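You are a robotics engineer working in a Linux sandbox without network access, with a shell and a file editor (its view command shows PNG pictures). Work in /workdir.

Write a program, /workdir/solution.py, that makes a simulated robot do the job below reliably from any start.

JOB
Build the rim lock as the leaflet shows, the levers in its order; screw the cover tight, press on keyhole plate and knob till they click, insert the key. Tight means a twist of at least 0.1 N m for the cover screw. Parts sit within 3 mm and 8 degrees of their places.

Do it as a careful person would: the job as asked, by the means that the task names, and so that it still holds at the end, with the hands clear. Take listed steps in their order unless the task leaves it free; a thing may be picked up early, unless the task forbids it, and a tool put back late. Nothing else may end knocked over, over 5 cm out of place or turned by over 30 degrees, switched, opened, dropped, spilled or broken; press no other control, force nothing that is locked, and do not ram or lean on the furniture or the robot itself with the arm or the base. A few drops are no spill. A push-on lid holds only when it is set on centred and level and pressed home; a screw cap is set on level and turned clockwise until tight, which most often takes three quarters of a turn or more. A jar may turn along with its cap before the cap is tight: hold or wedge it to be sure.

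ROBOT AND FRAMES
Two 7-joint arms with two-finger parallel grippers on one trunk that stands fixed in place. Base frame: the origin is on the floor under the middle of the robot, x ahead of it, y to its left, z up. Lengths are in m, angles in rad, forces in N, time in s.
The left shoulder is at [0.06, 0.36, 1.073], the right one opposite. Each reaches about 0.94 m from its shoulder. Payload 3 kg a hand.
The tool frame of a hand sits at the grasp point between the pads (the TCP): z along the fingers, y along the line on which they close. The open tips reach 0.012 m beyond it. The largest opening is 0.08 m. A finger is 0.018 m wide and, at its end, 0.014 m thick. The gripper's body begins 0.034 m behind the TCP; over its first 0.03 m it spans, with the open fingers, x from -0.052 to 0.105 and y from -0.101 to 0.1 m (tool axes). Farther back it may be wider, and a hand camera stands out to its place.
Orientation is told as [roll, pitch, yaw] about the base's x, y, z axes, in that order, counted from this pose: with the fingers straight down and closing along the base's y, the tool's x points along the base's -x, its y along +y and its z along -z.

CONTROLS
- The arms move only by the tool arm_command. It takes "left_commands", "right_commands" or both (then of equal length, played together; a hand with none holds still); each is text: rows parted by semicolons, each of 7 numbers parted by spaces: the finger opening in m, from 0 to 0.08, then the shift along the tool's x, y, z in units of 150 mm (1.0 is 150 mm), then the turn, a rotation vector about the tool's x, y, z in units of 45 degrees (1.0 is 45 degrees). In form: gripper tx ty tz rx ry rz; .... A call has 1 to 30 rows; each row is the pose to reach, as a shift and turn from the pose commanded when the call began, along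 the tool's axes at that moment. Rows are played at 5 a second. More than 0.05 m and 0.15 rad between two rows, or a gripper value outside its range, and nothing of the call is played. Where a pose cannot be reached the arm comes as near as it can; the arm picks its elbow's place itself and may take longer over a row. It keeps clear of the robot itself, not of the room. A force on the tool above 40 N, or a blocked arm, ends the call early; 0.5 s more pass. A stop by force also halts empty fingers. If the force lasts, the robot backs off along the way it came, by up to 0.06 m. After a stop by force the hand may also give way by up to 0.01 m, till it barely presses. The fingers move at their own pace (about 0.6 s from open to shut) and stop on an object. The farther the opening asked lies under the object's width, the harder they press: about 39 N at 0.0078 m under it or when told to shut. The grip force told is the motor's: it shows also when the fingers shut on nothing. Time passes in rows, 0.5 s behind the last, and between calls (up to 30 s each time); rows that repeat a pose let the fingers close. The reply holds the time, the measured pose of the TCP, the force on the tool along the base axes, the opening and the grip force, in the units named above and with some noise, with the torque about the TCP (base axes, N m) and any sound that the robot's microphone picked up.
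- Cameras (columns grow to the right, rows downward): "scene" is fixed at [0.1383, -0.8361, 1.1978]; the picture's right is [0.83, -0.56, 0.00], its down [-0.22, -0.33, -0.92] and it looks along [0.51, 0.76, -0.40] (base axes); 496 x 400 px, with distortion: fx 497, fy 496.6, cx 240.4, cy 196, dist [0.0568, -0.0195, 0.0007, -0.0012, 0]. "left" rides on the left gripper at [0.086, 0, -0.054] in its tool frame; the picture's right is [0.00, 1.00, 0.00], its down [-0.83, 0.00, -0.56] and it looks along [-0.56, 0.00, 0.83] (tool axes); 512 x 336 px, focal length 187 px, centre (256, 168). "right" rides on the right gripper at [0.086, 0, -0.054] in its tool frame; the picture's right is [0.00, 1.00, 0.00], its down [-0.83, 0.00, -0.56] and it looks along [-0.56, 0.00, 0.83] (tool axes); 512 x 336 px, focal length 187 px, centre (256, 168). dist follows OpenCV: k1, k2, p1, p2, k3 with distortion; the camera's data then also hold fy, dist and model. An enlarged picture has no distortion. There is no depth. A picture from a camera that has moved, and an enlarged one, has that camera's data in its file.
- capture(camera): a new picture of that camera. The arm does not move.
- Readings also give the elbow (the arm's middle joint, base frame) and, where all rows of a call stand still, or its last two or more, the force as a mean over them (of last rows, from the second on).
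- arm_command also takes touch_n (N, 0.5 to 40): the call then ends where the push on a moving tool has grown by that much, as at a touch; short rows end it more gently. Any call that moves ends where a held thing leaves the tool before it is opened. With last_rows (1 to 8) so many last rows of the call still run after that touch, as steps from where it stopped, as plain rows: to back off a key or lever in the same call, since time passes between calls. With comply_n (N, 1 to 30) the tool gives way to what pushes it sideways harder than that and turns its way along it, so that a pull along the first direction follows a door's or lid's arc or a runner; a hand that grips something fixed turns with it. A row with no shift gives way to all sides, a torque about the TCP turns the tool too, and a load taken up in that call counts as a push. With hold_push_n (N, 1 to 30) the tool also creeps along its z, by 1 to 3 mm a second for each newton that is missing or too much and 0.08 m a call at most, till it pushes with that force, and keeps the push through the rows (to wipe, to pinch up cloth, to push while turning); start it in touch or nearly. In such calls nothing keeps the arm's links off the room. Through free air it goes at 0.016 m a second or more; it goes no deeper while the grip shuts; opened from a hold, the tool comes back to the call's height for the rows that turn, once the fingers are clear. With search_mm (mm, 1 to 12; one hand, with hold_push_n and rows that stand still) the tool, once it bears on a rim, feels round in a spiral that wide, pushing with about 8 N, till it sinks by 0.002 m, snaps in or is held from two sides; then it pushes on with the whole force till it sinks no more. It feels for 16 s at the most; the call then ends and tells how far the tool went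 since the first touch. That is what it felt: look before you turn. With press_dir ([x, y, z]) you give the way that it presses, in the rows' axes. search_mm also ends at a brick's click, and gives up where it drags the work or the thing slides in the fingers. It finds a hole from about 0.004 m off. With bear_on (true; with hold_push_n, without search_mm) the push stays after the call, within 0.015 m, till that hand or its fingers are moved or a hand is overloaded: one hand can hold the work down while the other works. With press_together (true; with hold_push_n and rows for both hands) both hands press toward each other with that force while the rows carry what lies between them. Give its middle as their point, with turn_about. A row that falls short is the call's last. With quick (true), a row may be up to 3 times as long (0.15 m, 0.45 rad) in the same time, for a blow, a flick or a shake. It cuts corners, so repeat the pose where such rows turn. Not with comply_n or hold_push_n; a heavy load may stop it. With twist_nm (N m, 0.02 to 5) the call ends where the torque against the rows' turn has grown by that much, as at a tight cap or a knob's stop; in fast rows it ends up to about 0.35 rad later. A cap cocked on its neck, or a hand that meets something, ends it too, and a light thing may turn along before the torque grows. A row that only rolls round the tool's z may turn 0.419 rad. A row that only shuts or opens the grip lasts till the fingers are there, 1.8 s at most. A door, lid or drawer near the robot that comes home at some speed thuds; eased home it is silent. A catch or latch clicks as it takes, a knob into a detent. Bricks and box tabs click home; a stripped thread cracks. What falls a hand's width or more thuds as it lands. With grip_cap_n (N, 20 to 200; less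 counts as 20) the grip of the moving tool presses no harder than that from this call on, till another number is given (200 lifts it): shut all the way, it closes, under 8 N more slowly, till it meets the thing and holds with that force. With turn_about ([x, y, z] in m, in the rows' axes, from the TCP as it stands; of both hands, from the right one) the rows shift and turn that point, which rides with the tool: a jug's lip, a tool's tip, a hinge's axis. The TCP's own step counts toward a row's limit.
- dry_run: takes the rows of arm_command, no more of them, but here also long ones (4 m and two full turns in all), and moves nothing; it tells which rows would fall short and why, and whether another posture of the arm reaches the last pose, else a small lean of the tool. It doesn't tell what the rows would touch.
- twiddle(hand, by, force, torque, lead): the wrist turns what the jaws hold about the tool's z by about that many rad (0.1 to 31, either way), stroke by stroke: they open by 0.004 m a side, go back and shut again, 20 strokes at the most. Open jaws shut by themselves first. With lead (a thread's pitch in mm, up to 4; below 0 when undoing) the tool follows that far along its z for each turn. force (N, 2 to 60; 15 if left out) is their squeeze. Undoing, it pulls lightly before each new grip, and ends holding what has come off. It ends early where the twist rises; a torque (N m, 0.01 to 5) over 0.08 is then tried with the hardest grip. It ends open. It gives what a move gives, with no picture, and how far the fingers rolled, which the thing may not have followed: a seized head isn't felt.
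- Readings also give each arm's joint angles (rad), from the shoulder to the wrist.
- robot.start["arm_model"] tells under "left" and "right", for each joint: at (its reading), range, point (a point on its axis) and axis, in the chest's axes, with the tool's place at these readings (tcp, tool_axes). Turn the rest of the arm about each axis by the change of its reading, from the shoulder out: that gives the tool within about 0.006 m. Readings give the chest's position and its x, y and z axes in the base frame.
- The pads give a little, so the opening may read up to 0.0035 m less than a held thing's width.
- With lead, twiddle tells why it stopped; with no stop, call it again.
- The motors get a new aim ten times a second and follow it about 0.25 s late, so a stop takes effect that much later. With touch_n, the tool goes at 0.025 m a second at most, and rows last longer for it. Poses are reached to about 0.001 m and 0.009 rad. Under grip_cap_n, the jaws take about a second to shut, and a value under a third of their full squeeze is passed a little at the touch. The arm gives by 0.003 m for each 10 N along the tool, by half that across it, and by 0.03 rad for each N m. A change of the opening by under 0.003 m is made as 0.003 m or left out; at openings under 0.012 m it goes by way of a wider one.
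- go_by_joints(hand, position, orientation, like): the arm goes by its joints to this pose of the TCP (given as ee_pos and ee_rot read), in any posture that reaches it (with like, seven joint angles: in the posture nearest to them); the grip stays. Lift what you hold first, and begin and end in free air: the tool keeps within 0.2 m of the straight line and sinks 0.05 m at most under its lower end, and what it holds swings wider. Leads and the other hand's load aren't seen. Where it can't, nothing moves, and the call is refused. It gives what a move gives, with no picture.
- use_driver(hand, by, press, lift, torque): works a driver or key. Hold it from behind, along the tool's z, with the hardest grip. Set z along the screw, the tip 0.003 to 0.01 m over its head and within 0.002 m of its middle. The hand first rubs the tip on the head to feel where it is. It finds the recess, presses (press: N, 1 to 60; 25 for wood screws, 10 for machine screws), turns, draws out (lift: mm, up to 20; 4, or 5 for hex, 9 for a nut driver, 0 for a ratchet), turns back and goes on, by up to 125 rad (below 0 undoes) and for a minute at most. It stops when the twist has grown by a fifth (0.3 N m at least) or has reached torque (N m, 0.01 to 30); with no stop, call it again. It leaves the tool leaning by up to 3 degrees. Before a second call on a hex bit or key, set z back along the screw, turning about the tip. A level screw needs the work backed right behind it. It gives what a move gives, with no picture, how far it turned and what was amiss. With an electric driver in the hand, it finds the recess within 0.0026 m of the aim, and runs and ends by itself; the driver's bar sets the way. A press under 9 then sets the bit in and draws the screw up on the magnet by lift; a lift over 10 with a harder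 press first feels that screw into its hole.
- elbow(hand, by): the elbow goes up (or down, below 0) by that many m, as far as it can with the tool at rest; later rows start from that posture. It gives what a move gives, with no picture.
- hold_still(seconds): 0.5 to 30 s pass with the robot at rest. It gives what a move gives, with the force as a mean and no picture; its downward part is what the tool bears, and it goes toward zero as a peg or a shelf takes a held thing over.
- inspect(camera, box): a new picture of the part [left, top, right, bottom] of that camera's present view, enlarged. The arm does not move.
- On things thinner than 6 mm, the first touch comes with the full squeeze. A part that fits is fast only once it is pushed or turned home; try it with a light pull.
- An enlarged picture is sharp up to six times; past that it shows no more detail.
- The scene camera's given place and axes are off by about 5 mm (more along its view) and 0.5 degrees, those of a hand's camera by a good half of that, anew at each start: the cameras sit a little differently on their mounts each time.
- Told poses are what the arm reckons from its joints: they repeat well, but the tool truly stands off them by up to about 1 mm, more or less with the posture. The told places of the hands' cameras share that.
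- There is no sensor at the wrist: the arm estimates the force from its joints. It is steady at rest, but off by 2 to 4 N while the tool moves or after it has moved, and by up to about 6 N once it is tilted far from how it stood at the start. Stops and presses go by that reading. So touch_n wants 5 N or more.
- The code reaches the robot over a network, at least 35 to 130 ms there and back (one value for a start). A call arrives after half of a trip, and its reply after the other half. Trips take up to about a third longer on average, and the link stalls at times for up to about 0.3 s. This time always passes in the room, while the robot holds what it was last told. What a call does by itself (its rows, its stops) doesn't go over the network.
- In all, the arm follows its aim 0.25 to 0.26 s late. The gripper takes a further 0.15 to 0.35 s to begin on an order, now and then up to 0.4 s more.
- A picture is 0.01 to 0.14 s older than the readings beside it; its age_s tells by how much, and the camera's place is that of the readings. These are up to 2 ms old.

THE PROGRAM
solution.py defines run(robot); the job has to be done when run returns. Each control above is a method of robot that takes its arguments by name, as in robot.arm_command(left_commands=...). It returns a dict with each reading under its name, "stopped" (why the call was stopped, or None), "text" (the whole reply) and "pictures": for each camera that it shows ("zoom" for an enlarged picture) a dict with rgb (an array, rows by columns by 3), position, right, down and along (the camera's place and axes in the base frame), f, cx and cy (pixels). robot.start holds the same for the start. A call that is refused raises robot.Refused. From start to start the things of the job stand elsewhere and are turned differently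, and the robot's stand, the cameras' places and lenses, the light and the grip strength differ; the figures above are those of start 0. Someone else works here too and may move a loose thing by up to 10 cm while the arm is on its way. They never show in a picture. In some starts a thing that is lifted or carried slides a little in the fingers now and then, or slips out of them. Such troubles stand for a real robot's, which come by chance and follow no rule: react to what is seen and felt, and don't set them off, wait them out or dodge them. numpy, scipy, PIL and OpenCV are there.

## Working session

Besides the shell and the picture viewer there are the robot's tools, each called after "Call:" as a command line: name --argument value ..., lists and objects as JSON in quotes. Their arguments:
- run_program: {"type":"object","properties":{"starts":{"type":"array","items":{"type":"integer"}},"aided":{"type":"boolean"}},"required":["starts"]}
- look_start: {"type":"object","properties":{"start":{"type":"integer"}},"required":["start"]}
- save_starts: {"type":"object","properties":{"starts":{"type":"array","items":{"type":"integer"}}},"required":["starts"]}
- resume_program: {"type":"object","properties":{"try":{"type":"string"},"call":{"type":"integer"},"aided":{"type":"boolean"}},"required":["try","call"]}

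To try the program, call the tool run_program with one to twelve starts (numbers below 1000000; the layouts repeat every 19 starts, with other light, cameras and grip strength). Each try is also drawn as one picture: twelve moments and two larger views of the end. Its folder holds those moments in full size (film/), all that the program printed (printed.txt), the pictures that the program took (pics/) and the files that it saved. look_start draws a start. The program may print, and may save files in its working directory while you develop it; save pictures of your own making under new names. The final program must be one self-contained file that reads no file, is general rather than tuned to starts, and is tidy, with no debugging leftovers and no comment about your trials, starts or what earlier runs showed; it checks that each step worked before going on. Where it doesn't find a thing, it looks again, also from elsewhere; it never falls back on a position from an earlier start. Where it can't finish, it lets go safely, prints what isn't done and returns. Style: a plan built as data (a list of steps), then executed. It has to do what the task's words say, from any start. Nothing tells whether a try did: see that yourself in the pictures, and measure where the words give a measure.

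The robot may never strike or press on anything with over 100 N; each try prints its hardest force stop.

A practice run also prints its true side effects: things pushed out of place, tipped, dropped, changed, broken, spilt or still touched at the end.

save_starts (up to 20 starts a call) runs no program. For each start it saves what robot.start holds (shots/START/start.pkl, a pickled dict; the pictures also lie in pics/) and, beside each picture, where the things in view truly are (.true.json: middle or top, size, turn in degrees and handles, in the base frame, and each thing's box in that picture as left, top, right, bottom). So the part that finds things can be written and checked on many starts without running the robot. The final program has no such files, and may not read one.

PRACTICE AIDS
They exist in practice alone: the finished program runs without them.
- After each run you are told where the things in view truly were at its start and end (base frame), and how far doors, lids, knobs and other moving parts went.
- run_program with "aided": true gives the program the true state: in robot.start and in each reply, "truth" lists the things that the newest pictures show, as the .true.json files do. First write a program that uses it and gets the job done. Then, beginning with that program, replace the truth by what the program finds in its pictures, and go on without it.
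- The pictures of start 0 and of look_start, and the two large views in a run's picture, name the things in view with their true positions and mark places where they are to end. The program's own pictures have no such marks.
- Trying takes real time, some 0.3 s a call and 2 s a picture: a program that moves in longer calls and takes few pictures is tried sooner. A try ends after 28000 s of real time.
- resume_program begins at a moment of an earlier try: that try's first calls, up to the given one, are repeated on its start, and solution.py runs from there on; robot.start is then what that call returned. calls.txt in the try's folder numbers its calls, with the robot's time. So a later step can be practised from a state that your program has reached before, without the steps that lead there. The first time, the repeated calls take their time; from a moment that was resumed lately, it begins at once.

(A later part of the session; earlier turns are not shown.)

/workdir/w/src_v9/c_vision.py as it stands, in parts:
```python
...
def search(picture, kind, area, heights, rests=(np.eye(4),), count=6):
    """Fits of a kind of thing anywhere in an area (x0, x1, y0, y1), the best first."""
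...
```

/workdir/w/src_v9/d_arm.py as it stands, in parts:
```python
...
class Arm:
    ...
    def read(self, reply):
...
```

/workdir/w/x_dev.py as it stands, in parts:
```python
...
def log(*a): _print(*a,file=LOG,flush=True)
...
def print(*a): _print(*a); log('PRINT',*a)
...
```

Call:
run_program --starts '[60,61,62,63]' --aided true

```text
start 60: the program ran to its end; ended at 1139 s after 606 calls; force stops 1, the hardest at 40 N; side effects: none; picture: runs/039_start60/film.png
truly, at the start (base frame, m): rim lock case middle [0.796, -0.085, 0.758], turned -98.0 degrees; dead bolt middle [0.892, 0.138, 0.75], turned -83.0 degrees; red lever middle [0.691, 0.138, 0.757], turned -94.0 degrees; yellow lever middle [0.757, 0.237, 0.757], turned -94.0 degrees; green lever middle [0.634, 0.142, 0.757], turned -94.0 degrees; blue lever middle [0.699, 0.241, 0.757], turned -94.0 degrees; white lever middle [0.749, 0.133, 0.757], turned -94.0 degrees; bevelled latch middle [0.823, 0.235, 0.749], turned -86.0 degrees; brass follower middle [0.742, 0.399, 0.75], turned -116.0 degrees; copper link middle [0.824, -0.277, 0.758], turned -91.0 degrees; snib slide middle [0.867, -0.308, 0.758], turned -91.0 degrees; black lock cover middle [0.825, -0.431, 0.746], turned -93.0 degrees; square spindle middle [0.703, -0.238, 0.773], turned -91.0 degrees; brass rose middle [0.645, 0.245, 0.752], turned -94.0 degrees; long door key middle [0.703, -0.31, 0.786], turned -91.0 degrees; cover screw middle [0.643, -0.236, 0.756], turned -91.0 degrees
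truly, at the end (base frame, m): rim lock case middle [0.751, -0.088, 0.758], turned -102.0 degrees; dead bolt middle [0.734, -0.102, 0.756], turned -102.0 degrees; red lever middle [0.736, -0.089, 0.75], turned -103.0 degrees; yellow lever middle [0.737, -0.089, 0.753], turned -103.0 degrees; green lever middle [0.729, -0.046, 0.75], turned -124.0 degrees; blue lever middle [0.717, -0.06, 0.753], turned -101.0 degrees; white lever middle [0.749, 0.133, 0.757], turned -94.0 degrees; bevelled latch middle [0.823, 0.235, 0.749], turned -86.0 degrees; brass follower middle [0.742, 0.399, 0.75], turned -116.0 degrees; latch spring middle [0.833, -0.256, 0.759], turned -91.0 degrees; copper link middle [0.788, -0.281, 0.758], turned -91.0 degrees; snib slide middle [0.832, -0.312, 0.758], turned -91.0 degrees; black lock cover middle [0.825, -0.431, 0.746], turned -93.0 degrees; square spindle middle [0.667, -0.242, 0.773], turned -91.0 degrees; brass rose middle [0.645, 0.245, 0.752], turned -94.0 degrees; long door key middle [0.667, -0.314, 0.786], turned -91.0 degrees
fit the bolt: the bolt is not where it was
fit lever 1: the red lever slipped out of the right hand
fit lever 3: the green lever slipped out of the right hand
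fit lever 3: the green lever was not found
fit lever 3: the fingers did not shut on the green lever
fit lever 3: no way to take the green lever to its place
fit lever 3: no way to take the green lever to its place
fit lever 3: no way to take the green lever to its place
fit lever 3: the right arm was stopped on its way
fit lever 3: no way to take the green lever to its place
FAILED 12
fit lever 4: the blue lever slipped out of the right hand
fit lever 4: the fingers met something on their way to the blue lever
fit lever 4: the blue lever was not found
fit lever 4: the fingers met something on their way to the blue lever
fit lever 4: the blue lever was not found
fit lever 4: the fingers met something on their way to the blue lever
fit lever 4: the blue lever was not found
fit lever 4: the blue lever was not found
FAILED 13
end 03:13 1958 s

start 61: the program ran to its end; ended at 313 s after 206 calls; force stops 0; side effects: none; picture: runs/039_start61/film.png
truly, at the start (base frame, m): rim lock case middle [0.809, -0.077, 0.758], turned -89.0 degrees; dead bolt middle [0.877, 0.139, 0.75], turned -102.0 degrees; red lever middle [0.702, 0.142, 0.757], turned -80.0 degrees; yellow lever middle [0.74, 0.254, 0.757], turned -80.0 degrees; green lever middle [0.645, 0.131, 0.757], turned -80.0 degrees; blue lever middle [0.683, 0.244, 0.757], turned -80.0 degrees; white lever middle [0.759, 0.152, 0.757], turned -80.0 degrees; bevelled latch middle [0.839, 0.328, 0.749], turned -72.0 degrees; brass follower middle [0.697, 0.351, 0.75], turned -94.0 degrees; copper link middle [0.801, -0.283, 0.758], turned -94.0 degrees; snib slide middle [0.843, -0.316, 0.758], turned -94.0 degrees; black lock cover middle [0.707, -0.473, 0.746], turned -80.0 degrees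; square spindle middle [0.682, -0.24, 0.773], turned -94.0 degrees; brass rose middle [0.63, 0.234, 0.752], turned -80.0 degrees; long door key middle [0.679, -0.312, 0.786], turned -93.0 degrees; cover screw middle [0.622, -0.236, 0.756], turned -94.0 degrees
truly, at the end (base frame, m): rim lock case middle [0.768, -0.092, 0.758], turned -89.0 degrees; dead bolt middle [0.754, -0.11, 0.756], turned -89.0 degrees; red lever middle [0.69, -0.079, 0.741], turned -83.0 degrees; yellow lever middle [0.74, 0.254, 0.757], turned -80.0 degrees; green lever middle [0.645, 0.131, 0.757], turned -80.0 degrees; blue lever middle [0.683, 0.244, 0.757], turned -80.0 degrees; white lever middle [0.759, 0.152, 0.757], turned -80.0 degrees; bevelled latch middle [0.839, 0.328, 0.749], turned -72.0 degrees; brass follower middle [0.697, 0.351, 0.75], turned -94.0 degrees; latch spring middle [0.833, -0.261, 0.759], turned -93.0 degrees; copper link middle [0.787, -0.284, 0.758], turned -93.0 degrees; snib slide middle [0.829, -0.317, 0.758], turned -93.0 degrees; black lock cover middle [0.707, -0.473, 0.746], turned -80.0 degrees; square spindle middle [0.667, -0.241, 0.773], turned -93.0 degrees; brass rose middle [0.63, 0.234, 0.752], turned -80.0 degrees; long door key middle [0.665, -0.313, 0.786], turned -93.0 degrees
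fit lever 1: the red lever is not where it was
fit lever 1: the red lever slipped out of the right hand
fit lever 1: the fingers met something on their way to the red lever
fit lever 1: the left arm was stopped on its way
fit lever 1: the left arm was stopped on its way
fit lever 1: the left arm was stopped on its way
fit lever 1: the left arm was stopped on its way
fit lever 1: the left arm was stopped on its way
FAILED 10
fit lever 2: the left arm was stopped on its way
fit lever 2: the left arm was stopped on its way
fit lever 2: the left arm was stopped on its way
fit lever 2: the left arm was stopped on its way
fit lever 2: the left arm was stopped on its way
fit lever 2: the left arm was stopped on its way
fit lever 2: the left arm was stopped on its way
fit lever 2: the left arm was stopped on its way
FAILED 11
while standing back: the left arm was stopped on its way
end 02:48 463 s

start 62: the program ran to its end; ended at 525 s after 296 calls; force stops 0; side effects: none; picture: runs/039_start62/film.png
truly, at the start (base frame, m): rim lock case middle [0.806, -0.089, 0.758], turned -94.0 degrees; dead bolt middle [0.867, 0.099, 0.75], turned -95.0 degrees; red lever middle [0.683, 0.146, 0.757], turned -97.0 degrees; yellow lever middle [0.753, 0.243, 0.757], turned -97.0 degrees; green lever middle [0.625, 0.153, 0.757], turned -97.0 degrees; blue lever middle [0.695, 0.25, 0.757], turned -97.0 degrees; white lever middle [0.74, 0.139, 0.757], turned -97.0 degrees; bevelled latch middle [0.839, 0.264, 0.749], turned -93.0 degrees; brass follower middle [0.842, 0.393, 0.75], turned -104.0 degrees; latch spring middle [0.863, -0.249, 0.759], turned -90.0 degrees; copper link middle [0.819, -0.275, 0.758], turned -90.0 degrees; snib slide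 middle [0.863, -0.305, 0.758], turned -90.0 degrees; black lock cover middle [0.793, -0.444, 0.746], turned -80.0 degrees; square spindle middle [0.697, -0.239, 0.773], turned -90.0 degrees; brass rose middle [0.641, 0.256, 0.752], turned -97.0 degrees; long door key middle [0.699, -0.311, 0.786], turned -90.0 degrees
truly, at the end (base frame, m): rim lock case middle [0.766, -0.084, 0.758], turned -101.0 degrees; dead bolt middle [0.749, -0.1, 0.756], turned -101.0 degrees; red lever middle [0.732, -0.056, 0.747], turned -95.0 degrees; yellow lever middle [0.753, 0.243, 0.757], turned -97.0 degrees; green lever middle [0.625, 0.153, 0.757], turned -97.0 degrees; blue lever middle [0.695, 0.25, 0.757], turned -97.0 degrees; white lever middle [0.74, 0.139, 0.757], turned -97.0 degrees; bevelled latch middle [0.839, 0.264, 0.749], turned -93.0 degrees; brass follower middle [0.842, 0.393, 0.75], turned -104.0 degrees; latch spring middle [0.834, -0.251, 0.759], turned -90.0 degrees; copper link middle [0.79, -0.277, 0.758], turned -90.0 degrees; snib slide middle [0.834, -0.307, 0.758], turned -90.0 degrees; black lock cover middle [0.793, -0.444, 0.746], turned -80.0 degrees; square spindle middle [0.668, -0.242, 0.773], turned -90.0 degrees; brass rose middle [0.641, 0.256, 0.752], turned -97.0 degrees; long door key middle [0.67, -0.315, 0.786], turned -90.0 degrees
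fit lever 1: the red lever is not where it was
fit lever 1: the red lever slipped out of the right hand
fit lever 1: the fingers did not shut on the red lever
fit lever 1: no way to take the red lever to its place
fit lever 1: the red lever is not where it was
fit lever 1: the fingers met something on their way to the red lever
fit lever 1: the left arm was stopped on its way
fit lever 1: the left arm was stopped on its way
FAILED 10
fit lever 2: the left arm was stopped on its way
fit lever 2: the left arm was stopped on its way
fit lever 2: the left arm was stopped on its way
fit lever 2: the left arm was stopped on its way
fit lever 2: the left arm was stopped on its way
fit lever 2: the left arm was stopped on its way
fit lever 2: the left arm was stopped on its way
fit lever 2: the left arm was stopped on its way
FAILED 11
while standing back: the left arm was stopped on its way
end 02:54 780 s

start 63: the program ran to its end; ended at 912 s after 477 calls; force stops 0; side effects: none; picture: runs/039_start63/film.png
truly, at the start (base frame, m): rim lock case middle [0.798, -0.064, 0.758], turned -101.0 degrees; dead bolt middle [0.823, 0.133, 0.75], turned -95.0 degrees; red lever middle [0.7, 0.166, 0.757], turned -91.0 degrees; yellow lever middle [0.759, 0.269, 0.757], turned -91.0 degrees; green lever middle [0.642, 0.167, 0.757], turned -91.0 degrees; blue lever middle [0.701, 0.27, 0.757], turned -91.0 degrees; white lever middle [0.758, 0.165, 0.757], turned -91.0 degrees; bevelled latch middle [0.897, 0.198, 0.749], turned -104.0 degrees; brass follower middle [0.641, 0.349, 0.75], turned -82.0 degrees; copper link middle [0.793, -0.29, 0.758], turned -91.0 degrees; snib slide middle [0.837, -0.321, 0.758], turned -91.0 degrees; black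 lock cover middle [0.759, -0.458, 0.746], turned -103.0 degrees; square spindle middle [0.672, -0.253, 0.773], turned -91.0 degrees; brass rose middle [0.647, 0.271, 0.752], turned -91.0 degrees; long door key middle [0.673, -0.325, 0.786], turned -91.0 degrees; cover screw middle [0.612, -0.253, 0.756], turned -91.0 degrees
truly, at the end (base frame, m): rim lock case middle [0.757, -0.081, 0.758], turned -101.0 degrees; dead bolt middle [0.74, -0.096, 0.756], turned -101.0 degrees; red lever middle [0.742, -0.034, 0.75], turned -128.0 degrees; yellow lever middle [0.723, -0.053, 0.752], turned -104.0 degrees; green lever middle [0.642, 0.167, 0.757], turned -91.0 degrees; blue lever middle [0.701, 0.27, 0.757], turned -91.0 degrees; white lever middle [0.758, 0.165, 0.757], turned -91.0 degrees; bevelled latch middle [0.897, 0.198, 0.749], turned -104.0 degrees; brass follower middle [0.641, 0.349, 0.75], turned -82.0 degrees; latch spring middle [0.838, -0.265, 0.759], turned -91.0 degrees; copper link middle [0.793, -0.29, 0.758], turned -91.0 degrees; snib slide middle [0.837, -0.321, 0.758], turned -91.0 degrees; black lock cover middle [0.759, -0.458, 0.746], turned -103.0 degrees; square spindle middle [0.672, -0.253, 0.773], turned -91.0 degrees; brass rose middle [0.647, 0.271, 0.752], turned -91.0 degrees; long door key middle [0.673, -0.325, 0.786], turned -91.0 degrees
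fit lever 1: the red lever slipped out of the right hand
fit lever 1: the fingers did not shut on the red lever
fit lever 1: no way to take the red lever to its place
fit lever 1: no way to take the red lever to its place
fit lever 1: no way to take the red lever to its place
fit lever 1: no way to take the red lever to its place
fit lever 1: no way to take the red lever to its place
fit lever 1: no way to take the red lever to its place
FAILED 10
fit lever 2: the yellow lever slipped out of the right hand
fit lever 2: no way to take the yellow lever to its place
fit lever 2: no way to take the yellow lever to its place
fit lever 2: no way to take the yellow lever to its place
fit lever 2: no way to take the yellow lever to its place
fit lever 2: no way to take the yellow lever to its place
fit lever 2: no way to take the yellow lever to its place
fit lever 2: no way to take the yellow lever to its place
FAILED 11
end 03:04 1385 s
```

```bash
cd /workdir; cat w/lg.sh; n=$(grep -n DROPTEST runs/039_start61/log.txt | head -1 | cut -d: -f1); sed -n "$((n-3)),$((n+75))p" runs/039_start61/log.txt | grep -v fit_among | cut -c1-330
```

```text
#!/bin/bash
# usage: lg.sh try from_step [to_step]: compact log
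awk -v a=$2 -v b=${3:-$2} '/^STEP/{on=($2>=a&&$2<=b)} on' /workdir/runs/$1*/log.txt | sed -E "s/arm_com //; s/ +/ /g; s/\[ /[/g; s/ \]/]/g; s/\{'touch_n': ([0-9]+)(.0)?\}/T\1/; s/stopped in row ([0-9]+) \((\w+) hand\): the force on the tool changed by as much as was asked[^|]*/TOUCH@\1/; s/rows=/r/" | sed -E "s/ (left|right)_mean force: \[[^]]*\]( \|)?//g" | sed -E "s/ ?stops so far: [0-9]+, the hardest at [0-9]+ N( \|)?//" | cut -c1-${W:-170}
  #144 arm_com r rows=1  p=[629.7 -24.6 753. ] w=25.2 F=[-1.5 -0.5  5.4] t=237 left_mean force: [0.36, 0.37, -0.55] | right_mean force: [-1.85, -0.94, 5.89]
    TRUE red lever [710. -75. 788.] -88.0 1
  #145 arm_com r rows=10  p=[710.3 -66.5 799.2] w=25.2 F=[-1.4 -0.3  1.6] t=240 left_mean force: [-1.07, -0.75, 0.5] | right_mean force: [-1.21, -0.19, 1.47]
DROPTEST red lever 48
    TRUE red lever [690. -79. 741.] -83.0 180
  #146 arm_com r rows=1  p=[710.3 -66.5 799.3] w=39.1 F=[-1.4 -0.3  1.8] t=241 left_mean force: [-1.14, -0.77, 0.38] | right_mean force: [-1.42, -0.3, 1.76]
  #147 arm_com r rows=1  p=[710.3 -66.5 799.3] w=0.0 F=[-1.4 -0.3  1.9] t=242 left_mean force: [-1.18, -0.78, 0.37] | right_mean force: [-1.41, -0.3, 1.89]
PRINT fit lever 1: the red lever slipped out of the right hand
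  #148 arm_com r rows=20  p=[637.2 -43.8 974.8] w=0.0 F=[1.6 0.  0.1] t=247 
  #149 arm_com r rows=6  p=[622.  -38.6 975.4] w=0.0 F=[ 0.  -0.1  0.5] t=249 left_mean force: [-0.79, -0.41, 0.64] | right_mean force: [0.12, -0.28, 0.45]
  #150 arm_com r rows=1  p=[622.  -38.6 975.4] w=79.6 F=[ 0.  -0.1  0.6] t=250 left_mean force: [-0.83, -0.42, 0.67] | right_mean force: [0.01, -0.07, 0.5]
  #158 arm_com r rows=14  p=[ 636.1 -132.8  975.3] w=79.6 F=[-0.1  0.2  1.6] t=254 left_mean force: [-0.06, -0.92, -0.05] | right_mean force: [-0.17, 0.32, 1.28]
  #166 arm_com r rows=16  p=[679.6 -74.3 849.5] w=79.6 F=[-0.9  1.   0.2] t=268 
  #168 arm_com r rows=16  p=[683.6 -85.  849.6] w=79.6 F=[-1.  -0.3  1.2] t=272 
  fit78 confirm lever p=[686.46 -50.86 739.44] yaw -83.2 tilt 1.1 share 0.53 n 424 d0=[ 0.42  0.52 -0.61] [ 0.82  0.11 -0.23]
  #170 arm_com r rows=16  p=[ 580.1 -429.1  929.3] w=79.6 F=[-0.5 -1.5  1.3] t=277 left_mean force: [0.22, -1.28, 0.06] | right_mean force: [-0.21, -1.09, 0.52]
  #171 arm_com l rows=20  p=[690.1 -78.7 850.6] w=33.0 F=[-0.6 -1.1  0.5] t=282 
  #172 arm_com l rows=1  p=[690.1 -78.7 850.5] w=80.1 F=[-0.6 -1.2  0.5] t=284 left_mean force: [-0.68, -1.12, 0.46] | right_mean force: [-1.11, 0.09, 0.64]
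  #173 arm_com l rows=15 {'touch_n': 12} p=[689.7 -78.6 783.8] w=80.1 F=[-0.5 -0.9  0.4] t=287 
  fit79 check lever p=[686.84 -51.84 739.97] yaw -83.3 tilt 1.1 share 0.70 n 279 d0=[ 1.02  0.26 -0.28] [-0.05 -0.07 -0.11]
  fit80 check lever p=[686.78 -51.84 739.89] yaw -83.4 tilt 0.2 share 0.73 n 292 d0=[ 1.01  0.19 -0.36] [-1.02 -0.07 -0.22]
  REFUSED arm_command 0.082 is not a number from 0 to 0.08
  #175 hold_st r rows=1 {'seconds': 0.5} p=[ 579.9 -428.9  929.7] w=79.6 F=[-1.1  0.1  0.7] t=290 left_mean force: [-0.42, -0.8, 0.24] | right_mean force: [-1.08, 0.09, 0.67]
  REFUSED arm_command 0.082 is not a number from 0 to 0.08
  #176 hold_st r rows=1 {'seconds': 0.5} p=[ 579.9 -428.9  929.7] w=79.6 F=[-1.1  0.1  0.7] t=291 left_mean force: [-0.44, -0.8, 0.25] | right_mean force: [-1.06, 0.08, 0.67]
PRINT fit lever 1: the fingers met something on their way to the red lever
  REFUSED arm_command 0.082 is not a number from 0 to 0.08
  #177 hold_st r rows=1 {'seconds': 0.5} p=[ 579.9 -428.9  929.7] w=79.6 F=[-1.   0.1  0.7] t=292 left_mean force: [-0.44, -0.81, 0.28] | right_mean force: [-1.05, 0.07, 0.67]
PRINT fit lever 1: the left arm was stopped on its way
  REFUSED arm_command 0.082 is not a number from 0 to 0.08
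  #178 hold_st r rows=1 {'seconds': 0.5} p=[ 579.9 -428.9  929.7] w=79.6 F=[-1.   0.   0.7] t=294 left_mean force: [-0.44, -0.77, 0.27] | right_mean force: [-1.03, 0.09, 0.69]
PRINT fit lever 1: the left arm was stopped on its way
  REFUSED arm_command 0.082 is not a number from 0 to 0.08
  #179 hold_st r rows=1 {'seconds': 0.5} p=[ 579.9 -428.9  929.7] w=79.6 F=[-1.   0.   0.8] t=296 left_mean force: [-0.44, -0.79, 0.27] | right_mean force: [-1.01, 0.07, 0.69]
PRINT fit lever 1: the left arm was stopped on its way
  REFUSED arm_command 0.082 is not a number from 0 to 0.08
  #180 hold_st r rows=1 {'seconds': 0.5} p=[ 579.9 -428.9  929.7] w=79.6 F=[-1.   0.   0.7] t=298 left_mean force: [-0.46, -0.77, 0.27] | right_mean force: [-1.01, 0.06, 0.71]
PRINT fit lever 1: the left arm was stopped on its way
  REFUSED arm_command 0.082 is not a number from 0 to 0.08
  #181 hold_st r rows=1 {'seconds': 0.5} p=[ 579.9 -428.9  929.7] w=79.6 F=[-1.1  0.   0.7] t=300 left_mean force: [-0.45, -0.75, 0.23] | right_mean force: [-1.02, 0.04, 0.7]
PRINT fit lever 1: the left arm was stopped on its way
PRINT FAILED 10
STEP 11 fit lever 2 real 446 cpu 46 {'arm_command': 327, 'inspect': 46, 'capture': 7, 'hold_still': 11}
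  REFUSED arm_command 0.082 is not a number from 0 to 0.08
  #182 hold_st r rows=1 {'seconds': 0.5} p=[ 579.9 -428.8  929.7] w=79.6 F=[-1.   0.   0.7] t=301 left_mean force: [-0.46, -0.75, 0.25] | right_mean force: [-1.05, 0.05, 0.7]
PRINT fit lever 2: the left arm was stopped on its way
  REFUSED arm_command 0.082 is not a number from 0 to 0.08
  #183 hold_st r rows=1 {'seconds': 0.5} p=[ 579.9 -428.9  929.7] w=79.6 F=[-1.1  0.1  0.7] t=303 left_mean force: [-0.47, -0.7, 0.27] | right_mean force: [-1.04, 0.05, 0.72]
PRINT fit lever 2: the left arm was stopped on its way
  REFUSED arm_command 0.082 is not a number from 0 to 0.08
```

```bash
cd /workdir; n=$(grep -n DROPTEST runs/039_start62/log.txt | head -1 | cut -d: -f1); sed -n "$((n-3)),$((n+220))p" runs/039_start62/log.txt | grep -v fit_among | cut -c1-260
```

```text
  #151 arm_com r rows=1  p=[662.9 -40.1 752.2] w=24.8 F=[-2.3  1.3  2.8] t=257 left_mean force: [0.63, 1.0, -0.45] | right_mean force: [-2.68, 0.6, 2.66]
    TRUE red lever [717. -85. 787.] -93.0 0
  #152 arm_com r rows=9  p=[717.9 -79.1 797.4] w=24.8 F=[-1.3 -0.2 -1.1] t=259 left_mean force: [1.17, 0.43, -0.06] | right_mean force: [-0.94, -0.3, -1.14]
DROPTEST red lever 39
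    TRUE red lever [735. -86. 749.] -92.0 172
  #153 arm_com r rows=1  p=[718.  -79.  797.6] w=38.7 F=[-1.2 -0.2 -0.8] t=261 left_mean force: [1.16, 0.43, -0.05] | right_mean force: [-1.24, -0.22, -0.91]
  #154 arm_com r rows=1  p=[718.  -79.  797.5] w=0.0 F=[-1.3 -0.2 -0.8] t=262 left_mean force: [1.18, 0.45, -0.02] | right_mean force: [-1.23, -0.21, -0.79]
PRINT fit lever 1: the red lever slipped out of the right hand
  #155 arm_com r rows=20  p=[640.4 -53.9 974.4] w=0.0 F=[-1.1 -0.4 -0.4] t=266 
  #156 arm_com r rows=5  p=[628.8 -49.8 974.8] w=0.0 F=[-0.7 -0.6  0. ] t=268 left_mean force: [0.74, 0.17, 0.35] | right_mean force: [-0.74, -0.58, 0.01]
  #157 arm_com r rows=1  p=[628.8 -49.8 974.8] w=80.0 F=[-0.7 -0.6  0.1] t=270 left_mean force: [0.74, 0.14, 0.36] | right_mean force: [-0.75, -0.57, 0.04]
  #165 arm_com r rows=14  p=[ 641.9 -143.8  974.9] w=80.0 F=[-0.8  0.5  0. ] t=274 left_mean force: [0.36, 0.53, 0.26] | right_mean force: [-0.82, 0.39, 0.05]
  #173 arm_com r rows=16  p=[724.5 -83.9 849. ] w=80.0 F=[-0.6 -0.1  0.4] t=288 
  #175 arm_com r rows=16  p=[728.9 -94.  849.5] w=80.0 F=[-1.1  1.1 -0.9] t=292 left_mean force: [0.3, 0.84, -0.66] | right_mean force: [-1.08, 1.06, -0.79]
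  fit76 confirm lever p=[736.59 -59.09 746.89] yaw -92.1 tilt 8.8 share 0.63 n 383 d0=[ 0.37  0.17 -1.17] [ 0.55 -0.58  0.2 ]
  #177 arm_com r rows=17  p=[ 579.2 -430.   930.1] w=80.0 F=[-0.4 -0.1 -0.1] t=297 left_mean force: [-0.21, 0.8, -0.92] | right_mean force: [-0.73, -0.14, -0.19]
  #178 arm_com l rows=20  p=[681.1 110.3 929.9] w=32.8 F=[ 0.1  1.2 -1.7] t=302 
  #179 arm_com l rows=16  p=[743.3 -85.4 849.8] w=32.8 F=[-0.1  1.  -1.3] t=306 
  #180 arm_com l rows=1  p=[742.7 -85.2 850.1] w=76.8 F=[ 0.   1.4 -0.8] t=307 left_mean force: [0.05, 1.34, -1.07] | right_mean force: [-0.46, -0.29, -1.34]
  #181 arm_com l rows=13 {'touch_n': 12} p=[742.8 -85.2 795.1] w=76.8 F=[0.8 1.2 0. ] t=310 
  fit77 check lever p=[736.85 -60.59 747.94] yaw -91.8 tilt 8.8 share 0.78 n 274 d0=[1.49 0.34 0.08] [-0.04  0.05  0.31]
  #183 arm_com l rows=3  p=[743.5 -86.9 778.9] w=76.8 F=[ 0.7  1.4 -0.4] t=312 
  #184 arm_com l rows=10 {'touch_n': 7.0} p=[743.6 -86.7 764. ] w=76.8 F=[1.2 2.1 0.4] t=315 
    TRUE rim lock case [763. -94. 758.] -95.0 0
    TRUE dead bolt [ 748. -110.  756.] -95.0 0
    TRUE red lever [727. -73. 749.] -85.0 174
  #185 arm_com l rows=1  p=[743.5 -87.2 763.8] w=39.6 F=[ 1.7 -1.9 -0.6] t=320 left_mean force: [1.42, -0.77, -0.21] | right_mean force: [-0.27, -0.42, -1.16]
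  #186 arm_com l rows=1  p=[743.8 -86.4 763.5] w=76.6 F=[ 0.6  0.9 -0.9] t=322 left_mean force: [0.6, 0.4, -0.21] | right_mean force: [-0.29, -0.37, -1.2]
  #187 arm_com l rows=2  p=[743.5 -87.2 795.4] w=76.7 F=[ 0.9  1.  -0.8] t=323 
PRINT fit lever 1: the fingers did not shut on the red lever
  #188 arm_com l rows=20  p=[659.3 181.4 930.3] w=76.7 F=[-1.2  1.6 -0.4] t=328 
  #189 arm_com l rows=17  p=[579.7 430.4 930.7] w=76.7 F=[ 0.1  0.  -0.5] t=332 left_mean force: [0.0, 0.03, -0.56] | right_mean force: [-0.84, 0.17, -0.96]
  #190 arm_com r rows=16  p=[ 689.9 -194.3  995.4] w=80.0 F=[-1.3  0.  -1.1] t=335 left_mean force: [0.44, 0.98, -0.86] | right_mean force: [-1.13, 0.08, -1.04]
  #198 arm_com r rows=14  p=[ 621.8 -102.1  995. ] w=80.0 F=[-2.2 -1.  -0.8] t=340 
  #206 arm_com r rows=11  p=[716.4 -72.1 849.6] w=80.0 F=[-0.5 -0.2 -1. ] t=354 
  #208 arm_com r rows=16  p=[720.8 -83.  849.3] w=80.0 F=[-2.9  0.8 -0.6] t=358 
  fit107 confirm lever p=[725.48 -46.52 745.99] yaw -86.3 tilt 5.7 share 0.57 n 217 d0=[-0.45 -0.08 -1.36] [-1.33 -0.34  0.84]
  #210 arm_com r rows=20  p=[733.2 -79.1 849.4] w=80.0 F=[-1.2 -0.3 -0.4] t=392 left_mean force: [-0.16, 0.38, -0.84] | right_mean force: [-1.19, -0.24, -0.35]
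  #211 arm_com r rows=1  p=[733.2 -79.  849.4] w=0.0 F=[-1.2 -0.3 -0.3] t=394 left_mean force: [-0.13, 0.41, -0.84] | right_mean force: [-1.23, -0.32, -0.33]
  #212 arm_com r rows=17 {'touch_n': 12} p=[732.7 -78.9 773.7] w=0.0 F=[ 0.  -0.5  0.6] t=398 
  #213 arm_com r rows=9 {'touch_n': 7.0} p=[733.5 -78.8 763.9] w=0.0 F=[-0.5  0.1  1.1] t=400 stopped in row 9 (right hand): the force on the tool changed by as much as was asked; the commanded pose now lies on the row's line, as far along as the tool got
    TRUE rim lock case [766. -84. 758.] -101.0 0
    TRUE dead bolt [ 749. -100.  756.] -101.0 0
    TRUE red lever [732. -56. 747.] -95.0 180
  #214 arm_com r rows=11 {'hold_push_n': 6} p=[737.1 -61.1 760.9] w=0.0 F=[-0.4 -0.1  0.1] t=403 
  #215 arm_com r rows=5  p=[736.7 -61.3 790.8] w=0.0 F=[-1.8  0.  -2.1] t=405 
PRINT fit lever 1: no way to take the red lever to its place
  #216 arm_com r rows=14  p=[ 602.9   -8.8 1014.4] w=0.0 F=[-1.  -0.2  0.2] t=408 left_mean force: [0.08, 0.64, -0.44] | right_mean force: [-1.3, -0.04, -0.04]
  #217 arm_com r rows=1  p=[ 602.9   -8.8 1014.3] w=80.0 F=[-1.  -0.2  0.2] t=410 left_mean force: [0.0, 0.5, -0.51] | right_mean force: [-0.97, -0.17, 0.26]
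  #225 arm_com r rows=14  p=[ 625.4 -142.2 1014.6] w=80.0 F=[-1.1  0.2 -0.7] t=414 left_mean force: [-0.58, 0.58, -1.22] | right_mean force: [-1.17, 0.23, -0.75]
  #233 arm_com r rows=17  p=[722.4 -55.4 849.1] w=80.0 F=[ 0.1  0.7 -0.8] t=428 
  #235 arm_com r rows=16  p=[727.  -65.4 849.8] w=80.0 F=[-0.8  0.6 -0.9] t=432 
  fit136 confirm lever p=[734.77 -29.64 745.06] yaw -94.7 tilt 0.6 share 0.64 n 210 d0=[-0.01 -0.84 -2.15] [0.62 3.22 2.2 ]
  #237 arm_com r rows=17  p=[ 579.1 -430.2  929.2] w=80.0 F=[-0.9  0.6 -0.5] t=436 left_mean force: [0.25, 0.13, -1.22] | right_mean force: [-1.1, 0.22, -0.33]
  #238 arm_com l rows=20  p=[723.3 -56.2 851.5] w=76.7 F=[ 0.6  0.4 -1.5] t=441 
  #239 arm_com l rows=13 {'touch_n': 12} p=[725.7 -55.2 791.2] w=76.7 F=[ 0.2  1.4 -0.3] t=445 
  fit137 check lever p=[736.56 -28.71 748.84] yaw -100.5 tilt 0.6 share 0.58 n 61 d0=[-1.08  1.71 -0.01] [-0.03  0.12 -5.77]
  fit138 check lever p=[735.61 -28.75 747.86] yaw -98.8 tilt 11.8 share 0.72 n 65 d0=[-0.95  0.77 -0.99] [12.23  1.38 -4.2 ]
  #241 arm_com l rows=8  p=[733.8 -55.2 795.9] w=76.7 F=[ 0.4  1.4 -0.2] t=448 left_mean force: [0.42, 1.48, -0.46] | right_mean force: [-0.92, 0.61, -0.86]
  fit139 check lever p=[731.22 -28.13 750.21] yaw -98.1 tilt 11.8 share 0.78 n 49 d0=[-0.12 -2.21  0.51] [-0.02  0.15  0.63]
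PRINT fit lever 1: the red lever is not where it was
  #243 arm_com l rows=20  p=[582.1 431.7 928.9] w=76.7 F=[-0.6  1.4 -0.3] t=453 left_mean force: [-0.42, 1.5, -0.45] | right_mean force: [-0.82, 0.97, -0.98]
  #244 arm_com l rows=1  p=[582.1 431.7 928.9] w=76.7 F=[-0.5  1.3 -0.3] t=454 left_mean force: [-0.57, 1.38, -0.3] | right_mean force: [-0.89, 0.93, -1.0]
  #245 arm_com r rows=17  p=[ 675.1 -201.2 1036. ] w=80.0 F=[-0.7 -0.3 -0.5] t=458 left_mean force: [0.23, 1.03, -1.37] | right_mean force: [-0.32, -0.16, -0.54]
  #253 arm_com r rows=14  p=[ 576.4  -80.9 1034.9] w=80.0 F=[-0.9 -0.2 -0.2] t=463 
  #259 arm_com r rows=13  p=[723.4 -54.8 850.9] w=80.0 F=[-0.7  0.1 -0.5] t=478 
  #261 arm_com r rows=16  p=[727.6 -66.  849.7] w=80.0 F=[-1.   0.  -0.4] t=482 
  fit167 confirm lever p=[734.06 -29.76 745.54] yaw -94.6 tilt 1.0 share 0.56 n 186 d0=[ 0.52 -0.67 -3.89] [-0.39 -0.14  0.1 ]
  #263 arm_com r rows=16  p=[725.7 -55.6 849.6] w=80.0 F=[-0.6  0.2 -0.4] t=486 left_mean force: [-0.1, 1.16, -0.91] | right_mean force: [-0.71, 0.17, -0.52]
  #265 arm_com r rows=16  p=[730.7 -66.2 849.8] w=80.0 F=[-0.8 -0.3  0. ] t=490 left_mean force: [-0.08, 1.17, -0.93] | right_mean force: [-0.76, -0.24, 0.05]
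  fit168 confirm lever p=[734.52 -29.58 745.88] yaw -95.0 tilt 1.2 share 0.49 n 163 d0=[ 0.46 -5.06 -2.88] [-1.18  0.75  5.1 ]
  #267 arm_com r rows=17  p=[ 579.7 -430.8  929.3] w=80.0 F=[-1.   1.4 -0.2] t=495 left_mean force: [-0.47, 0.85, -1.49] | right_mean force: [-1.24, 1.11, -0.25]
  #268 arm_com l rows=19  p=[723.2 -56.4 851. ] w=76.7 F=[0.  1.8 0.1] t=500 
  #269 arm_com l rows=14 {'touch_n': 12} p=[725.3 -54.9 789.1] w=76.7 F=[-0.7  1.  -1.1] t=503 
  fit169 check lever p=[733.86 -29.13 746.62] yaw -94.3 tilt 0.9 share 0.69 n 48 d0=[-0.61 -0.25 -0.  ] [ 0.02 -0.07  0.34]
  fit170 check lever p=[734.41 -29.11 746.01] yaw -94.8 tilt 0.4 share 0.74 n 51 d0=[-0.67  0.3  -0.61] [ 0.54 -0.72 -0.23]
  REFUSED arm_command 0.082 is not a number from 0 to 0.08
  #271 hold_st r rows=1 {'seconds': 0.5} p=[ 579.8 -430.7  929.2] w=80.0 F=[-1.5  0.1 -1. ] t=506 left_mean force: [-0.61, 0.91, -1.02] | right_mean force: [-1.56, 0.17, -0.96]
  REFUSED arm_command 0.082 is not a number from 0 to 0.08
  #272 hold_st r rows=1 {'seconds': 0.5} p=[ 579.8 -430.7  929.2] w=80.0 F=[-1.5  0.1 -0.9] t=507 left_mean force: [-0.61, 0.91, -0.99] | right_mean force: [-1.57, 0.18, -0.96]
PRINT fit lever 1: the fingers met something on their way to the red lever
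  REFUSED arm_command 0.082 is not a number from 0 to 0.08
  #273 hold_st r rows=1 {'seconds': 0.5} p=[ 579.8 -430.7  929.2] w=80.0 F=[-1.6  0.1 -1. ] t=509 left_mean force: [-0.59, 0.9, -0.98] | right_mean force: [-1.57, 0.19, -0.96]
PRINT fit lever 1: the left arm was stopped on its way
  REFUSED arm_command 0.082 is not a number from 0 to 0.08
  #274 hold_st r rows=1 {'seconds': 0.5} p=[ 579.8 -430.7  929.2] w=80.0 F=[-1.6  0.2 -1. ] t=510 left_mean force: [-0.6, 0.91, -1.0] | right_mean force: [-1.57, 0.18, -0.98]
PRINT fit lever 1: the left arm was stopped on its way
PRINT FAILED 10
STEP 11 fit lever 2 real 763 cpu 112 {'arm_command': 543, 'inspect': 81, 'capture': 13, 'hold_still': 6}
  REFUSED arm_command 0.082 is not a number from 0 to 0.08
  #275 hold_st r rows=1 {'seconds': 0.5} p=[ 579.8 -430.7  929.2] w=80.0 F=[-1.6  0.2 -1. ] t=512 left_mean force: [-0.63, 0.93, -0.97] | right_mean force: [-1.57, 0.17, -1.0]
PRINT fit lever 2: the left arm was stopped on its way
  REFUSED arm_command 0.082 is not a number from 0 to 0.08
  #276 hold_st r rows=1 {'seconds': 0.5} p=[ 579.8 -430.7  929.2] w=80.0 F=[-1.6  0.2 -1. ] t=514 left_mean force: [-0.64, 0.94, -0.94] | right_mean force: [-1.56, 0.18, -1.0]
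PRINT fit lever 2: the left arm was stopped on its way
  REFUSED arm_command 0.082 is not a number from 0 to 0.08
  #277 hold_st r rows=1 {'seconds': 0.5} p=[ 579.8 -430.7  929.2] w=80.0 F=[-1.6  0.2 -1. ] t=515 left_mean force: [-0.66, 0.96, -0.97] | right_mean force: [-1.56, 0.17, -1.01]
PRINT fit lever 2: the left arm was stopped on its way
  REFUSED arm_command 0.082 is not a number from 0 to 0.08
  #278 hold_st r rows=1 {'seconds': 0.5} p=[ 579.8 -430.7  929.2] w=80.0 F=[-1.6  0.2 -1. ] t=517 left_mean force: [-0.68, 0.97, -0.97] | right_mean force: [-1.56, 0.16, -1.0]
PRINT fit lever 2: the left arm was stopped on its way
  REFUSED arm_command 0.082 is not a number from 0 to 0.08
  #279 hold_st r rows=1 {'seconds': 0.5} p=[ 579.8 -430.7  929.2] w=80.0 F=[-1.6  0.2 -1. ] t=518 left_mean force: [-0.65, 0.95, -0.98] | right_mean force: [-1.56, 0.18, -1.0]
PRINT fit lever 2: the left arm was stopped on its way
  REFUSED arm_command 0.082 is not a number from 0 to 0.08
  #280 hold_st r rows=1 {'seconds': 0.5} p=[ 579.8 -430.7  929.2] w=80.0 F=[-1.5  0.2 -1. ] t=520 left_mean force: [-0.63, 0.94, -1.0] | right_mean force: [-1.56, 0.2, -1.01]
PRINT fit lever 2: the left arm was stopped on its way
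  REFUSED arm_command 0.082 is not a number from 0 to 0.08
  #281 hold_st r rows=1 {'seconds': 0.5} p=[ 579.8 -430.7  929.2] w=80.0 F=[-1.6  0.2 -1. ] t=522 left_mean force: [-0.61, 0.97, -0.97] | right_mean force: [-1.56, 0.18, -1.0]
PRINT fit lever 2: the left arm was stopped on its way
  REFUSED arm_command 0.082 is not a number from 0 to 0.08
```

```bash
cd /workdir; ls runs | cut -d_ -f1 | uniq -c | tail -12; cat > w/t_slips.py <<'EOF'
import glob,re,sys
for d in sorted(glob.glob('/workdir/runs/03[0-8]_*')):
    try: L=open(d+'/log.txt').read().split('\n')
    except: continue
    if not any('TRUE' in l for l in L): continue
    for i,l in enumerate(L):
        m=re.search(r'PRINT (.*): the (.*) slipped out of the (\w+)',l)
        if m:
            nm=m.group(2).split()[-1]
            full=m.group(2)
            tr=[(j,x) for j,x in enumerate(L) if 'TRUE' in x and (full in x if nm=='lever' else nm in x)]
            b=[x for j,x in tr if j<i][-2:]; a=[x for j,x in tr if i<j<i+25][:1]
            call=[x for x in L[:i] if x.startswith('  #')][-1]
            case=[x for x in L[:i] if 'TRUE rim lock case' in x][-1]
            fail=any('FAILED' in x for x in L)
            f=lambda x:re.sub(r' +',' ',x[x.index('['):])
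            print(d[-11:],full,m.group(3)[0],'|',' > '.join(map(f,b+a)),'| hand',re.search(r'p=(\[.*?\])',call).group(1),'| case',f(case),'FAIL' if fail else '')
EOF
python3 w/t_slips.py
```

```text
      1 028
      1 029
      4 030
     12 031
     12 032
      4 033
     12 034
      2 035
      4 036
      4 037
     12 038
      4 039
030_start20 latch l | [ 839. -237. 759.] -88.0 0 > [841. 284. 752.] -103.0 90 | hand [822.1 245.7 797.9] | case [746. -66. 758.] -98.0 0 FAIL
030_start22 bolt r | [678. 0. 750.] -105.0 0 > [694. -43. 750.] -96.0 0 > [ 742. -114. 789.] -98.0 1 | hand [ 721.6 -134.7  800.7] | case [ 758. -100. 758.] -98.0 0 
031_start27 white lever r | [611. 18. 748.] -89.0 1 > [611. 18. 742.] -89.0 0 | hand [745.  -91.3 794.7] | case [759. -94. 758.] -91.0 0 FAIL
031_start29 red lever r | [639. 9. 749.] -90.0 0 > [639. 9. 742.] -90.0 0 | hand [766.4 -89.4 794.2] | case [781. -91. 758.] -87.0 0 FAIL
031_start30 blue lever r | [675. 62. 742.] -164.0 1 > [690. 10. 744.] -156.0 0 | hand [709.7 -23.5 794.7] | case [745. -91. 758.] -82.0 0 FAIL
031_start31 bolt l | [649. 20. 786.] -90.0 0 > [650. 8. 750.] -87.0 0 > [726. -78. 791.] -95.0 1 | hand [650.6 -25.5 774.1] | case [742. -62. 758.] -95.0 0 FAIL
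031_start33 bolt l | [836. 154. 750.] -66.0 0 > [766. 99. 759.] -70.0 13 | hand [737.6  -6.7 797.5] | case [768. -79. 758.] -88.0 0 FAIL
031_start33 blue lever r | [661. -9. 741.] -89.0 0 > [675. 2. 741.] -120.0 0 | hand [694.4 -30.2 794.3] | case [768. -79. 758.] -88.0 0 FAIL
031_start35 latch r | [649. 69. 750.] 0.0 0 > [651. 89. 749.] 6.0 0 | hand [684.3  62.2 803.5] | case [737. -76. 758.] -84.0 0 FAIL
031_start35 spindle r | [ 703. -227. 773.] -90.0 0 > [ 664. -232. 773.] -90.0 0 | hand [ 671.4 -219.2  836.3] | case [737. -76. 758.] -84.0 0 FAIL
032_start37 bolt r | [620. 28. 750.] -105.0 0 > [680. -36. 750.] -87.0 0 | hand [ 721.9 -123.5  802.9] | case [755. -78. 758.] -93.0 0 FAIL
032_start38 red lever l | [678. 149. 757.] -101.0 0 | hand [683.5 138.4 780.1] | case [744. -90. 758.] -70.0 0 FAIL
032_start39 latch r | [650. 20. 750.] 90.0 0 > [646. 22. 752.] 67.0 90 | hand [652.8  45.1 803.8] | case [746. -65. 758.] -98.0 0 FAIL
032_start41 white lever l | [749. 133. 757.] -94.0 0 > [670. 30. 741.] -77.0 0 | hand [680.   26.9 777.9] | case [ 758. -100. 758.] -98.0 0 FAIL
032_start45 blue lever r | [600. 42. 748.] -75.0 0 > [600. 41. 742.] -75.0 0 | hand [733.  -85.8 794.9] | case [747. -87. 758.] -89.0 0 FAIL
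032_start46 follower l | [747. 370. 750.] -110.0 0 > [722. 315. 750.] -106.0 0 | hand [711.8 263.6 790.2] | case [758. -93. 758.] -90.0 0 FAIL
038_start49 bolt r | [669. 68. 750.] -15.0 0 > [671. 92. 752.] -13.0 90 | hand [715.2  31.7 798.9] | case [742. -92. 758.] -82.0 0 FAIL
038_start49 red lever r | [680. 58. 742.] -165.0 0 > [708. -74. 749.] -78.0 8 | hand [727.1 -91.  794.2] | case [742. -92. 758.] -82.0 0 FAIL
038_start49 yellow lever r | [680. 59. 742.] -164.0 0 > [703. -86. 751.] -79.0 8 | hand [726.8 -90.6 795.1] | case [742. -92. 758.] -82.0 0 FAIL
038_start53 knob r |  | hand [ 754.6 -203.4  838.8] | case [759. -77. 758.] -107.0 0 
038_start54 blue lever l | [652. 266. 757.] -83.0 0 > [680. 74. 741.] -166.0 0 > [724. -82. 784.] -84.0 0 | hand [684.8  70.1 779.2] | case [737. -76. 758.] -84.0 0 
038_start55 latch r | [648. -11. 750.] -90.0 0 > [719. -98. 758.] -74.0 90 | hand [ 775.1 -166.3  804. ] | case [751. -99. 758.] -91.0 0 
038_start55 white lever r | [649. -2. 742.] -90.0 0 > [642. 3. 741.] -129.0 0 | hand [678.1 -30.8 793.4] | case [751. -99. 758.] -91.0 0 
038_start57 latch l | [ 830. -258. 759.] -92.0 0 > [834. 279. 749.] -96.0 0 | hand [795.2 198.7 790.8] | case [743. -89. 758.] -69.0 0 FAIL
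038_start57 bolt l | [858. 135. 750.] -96.0 0 > [769. 113. 759.] -77.0 9 | hand [767.1  67.5 789.2] | case [743. -89. 758.] -69.0 0 FAIL
```

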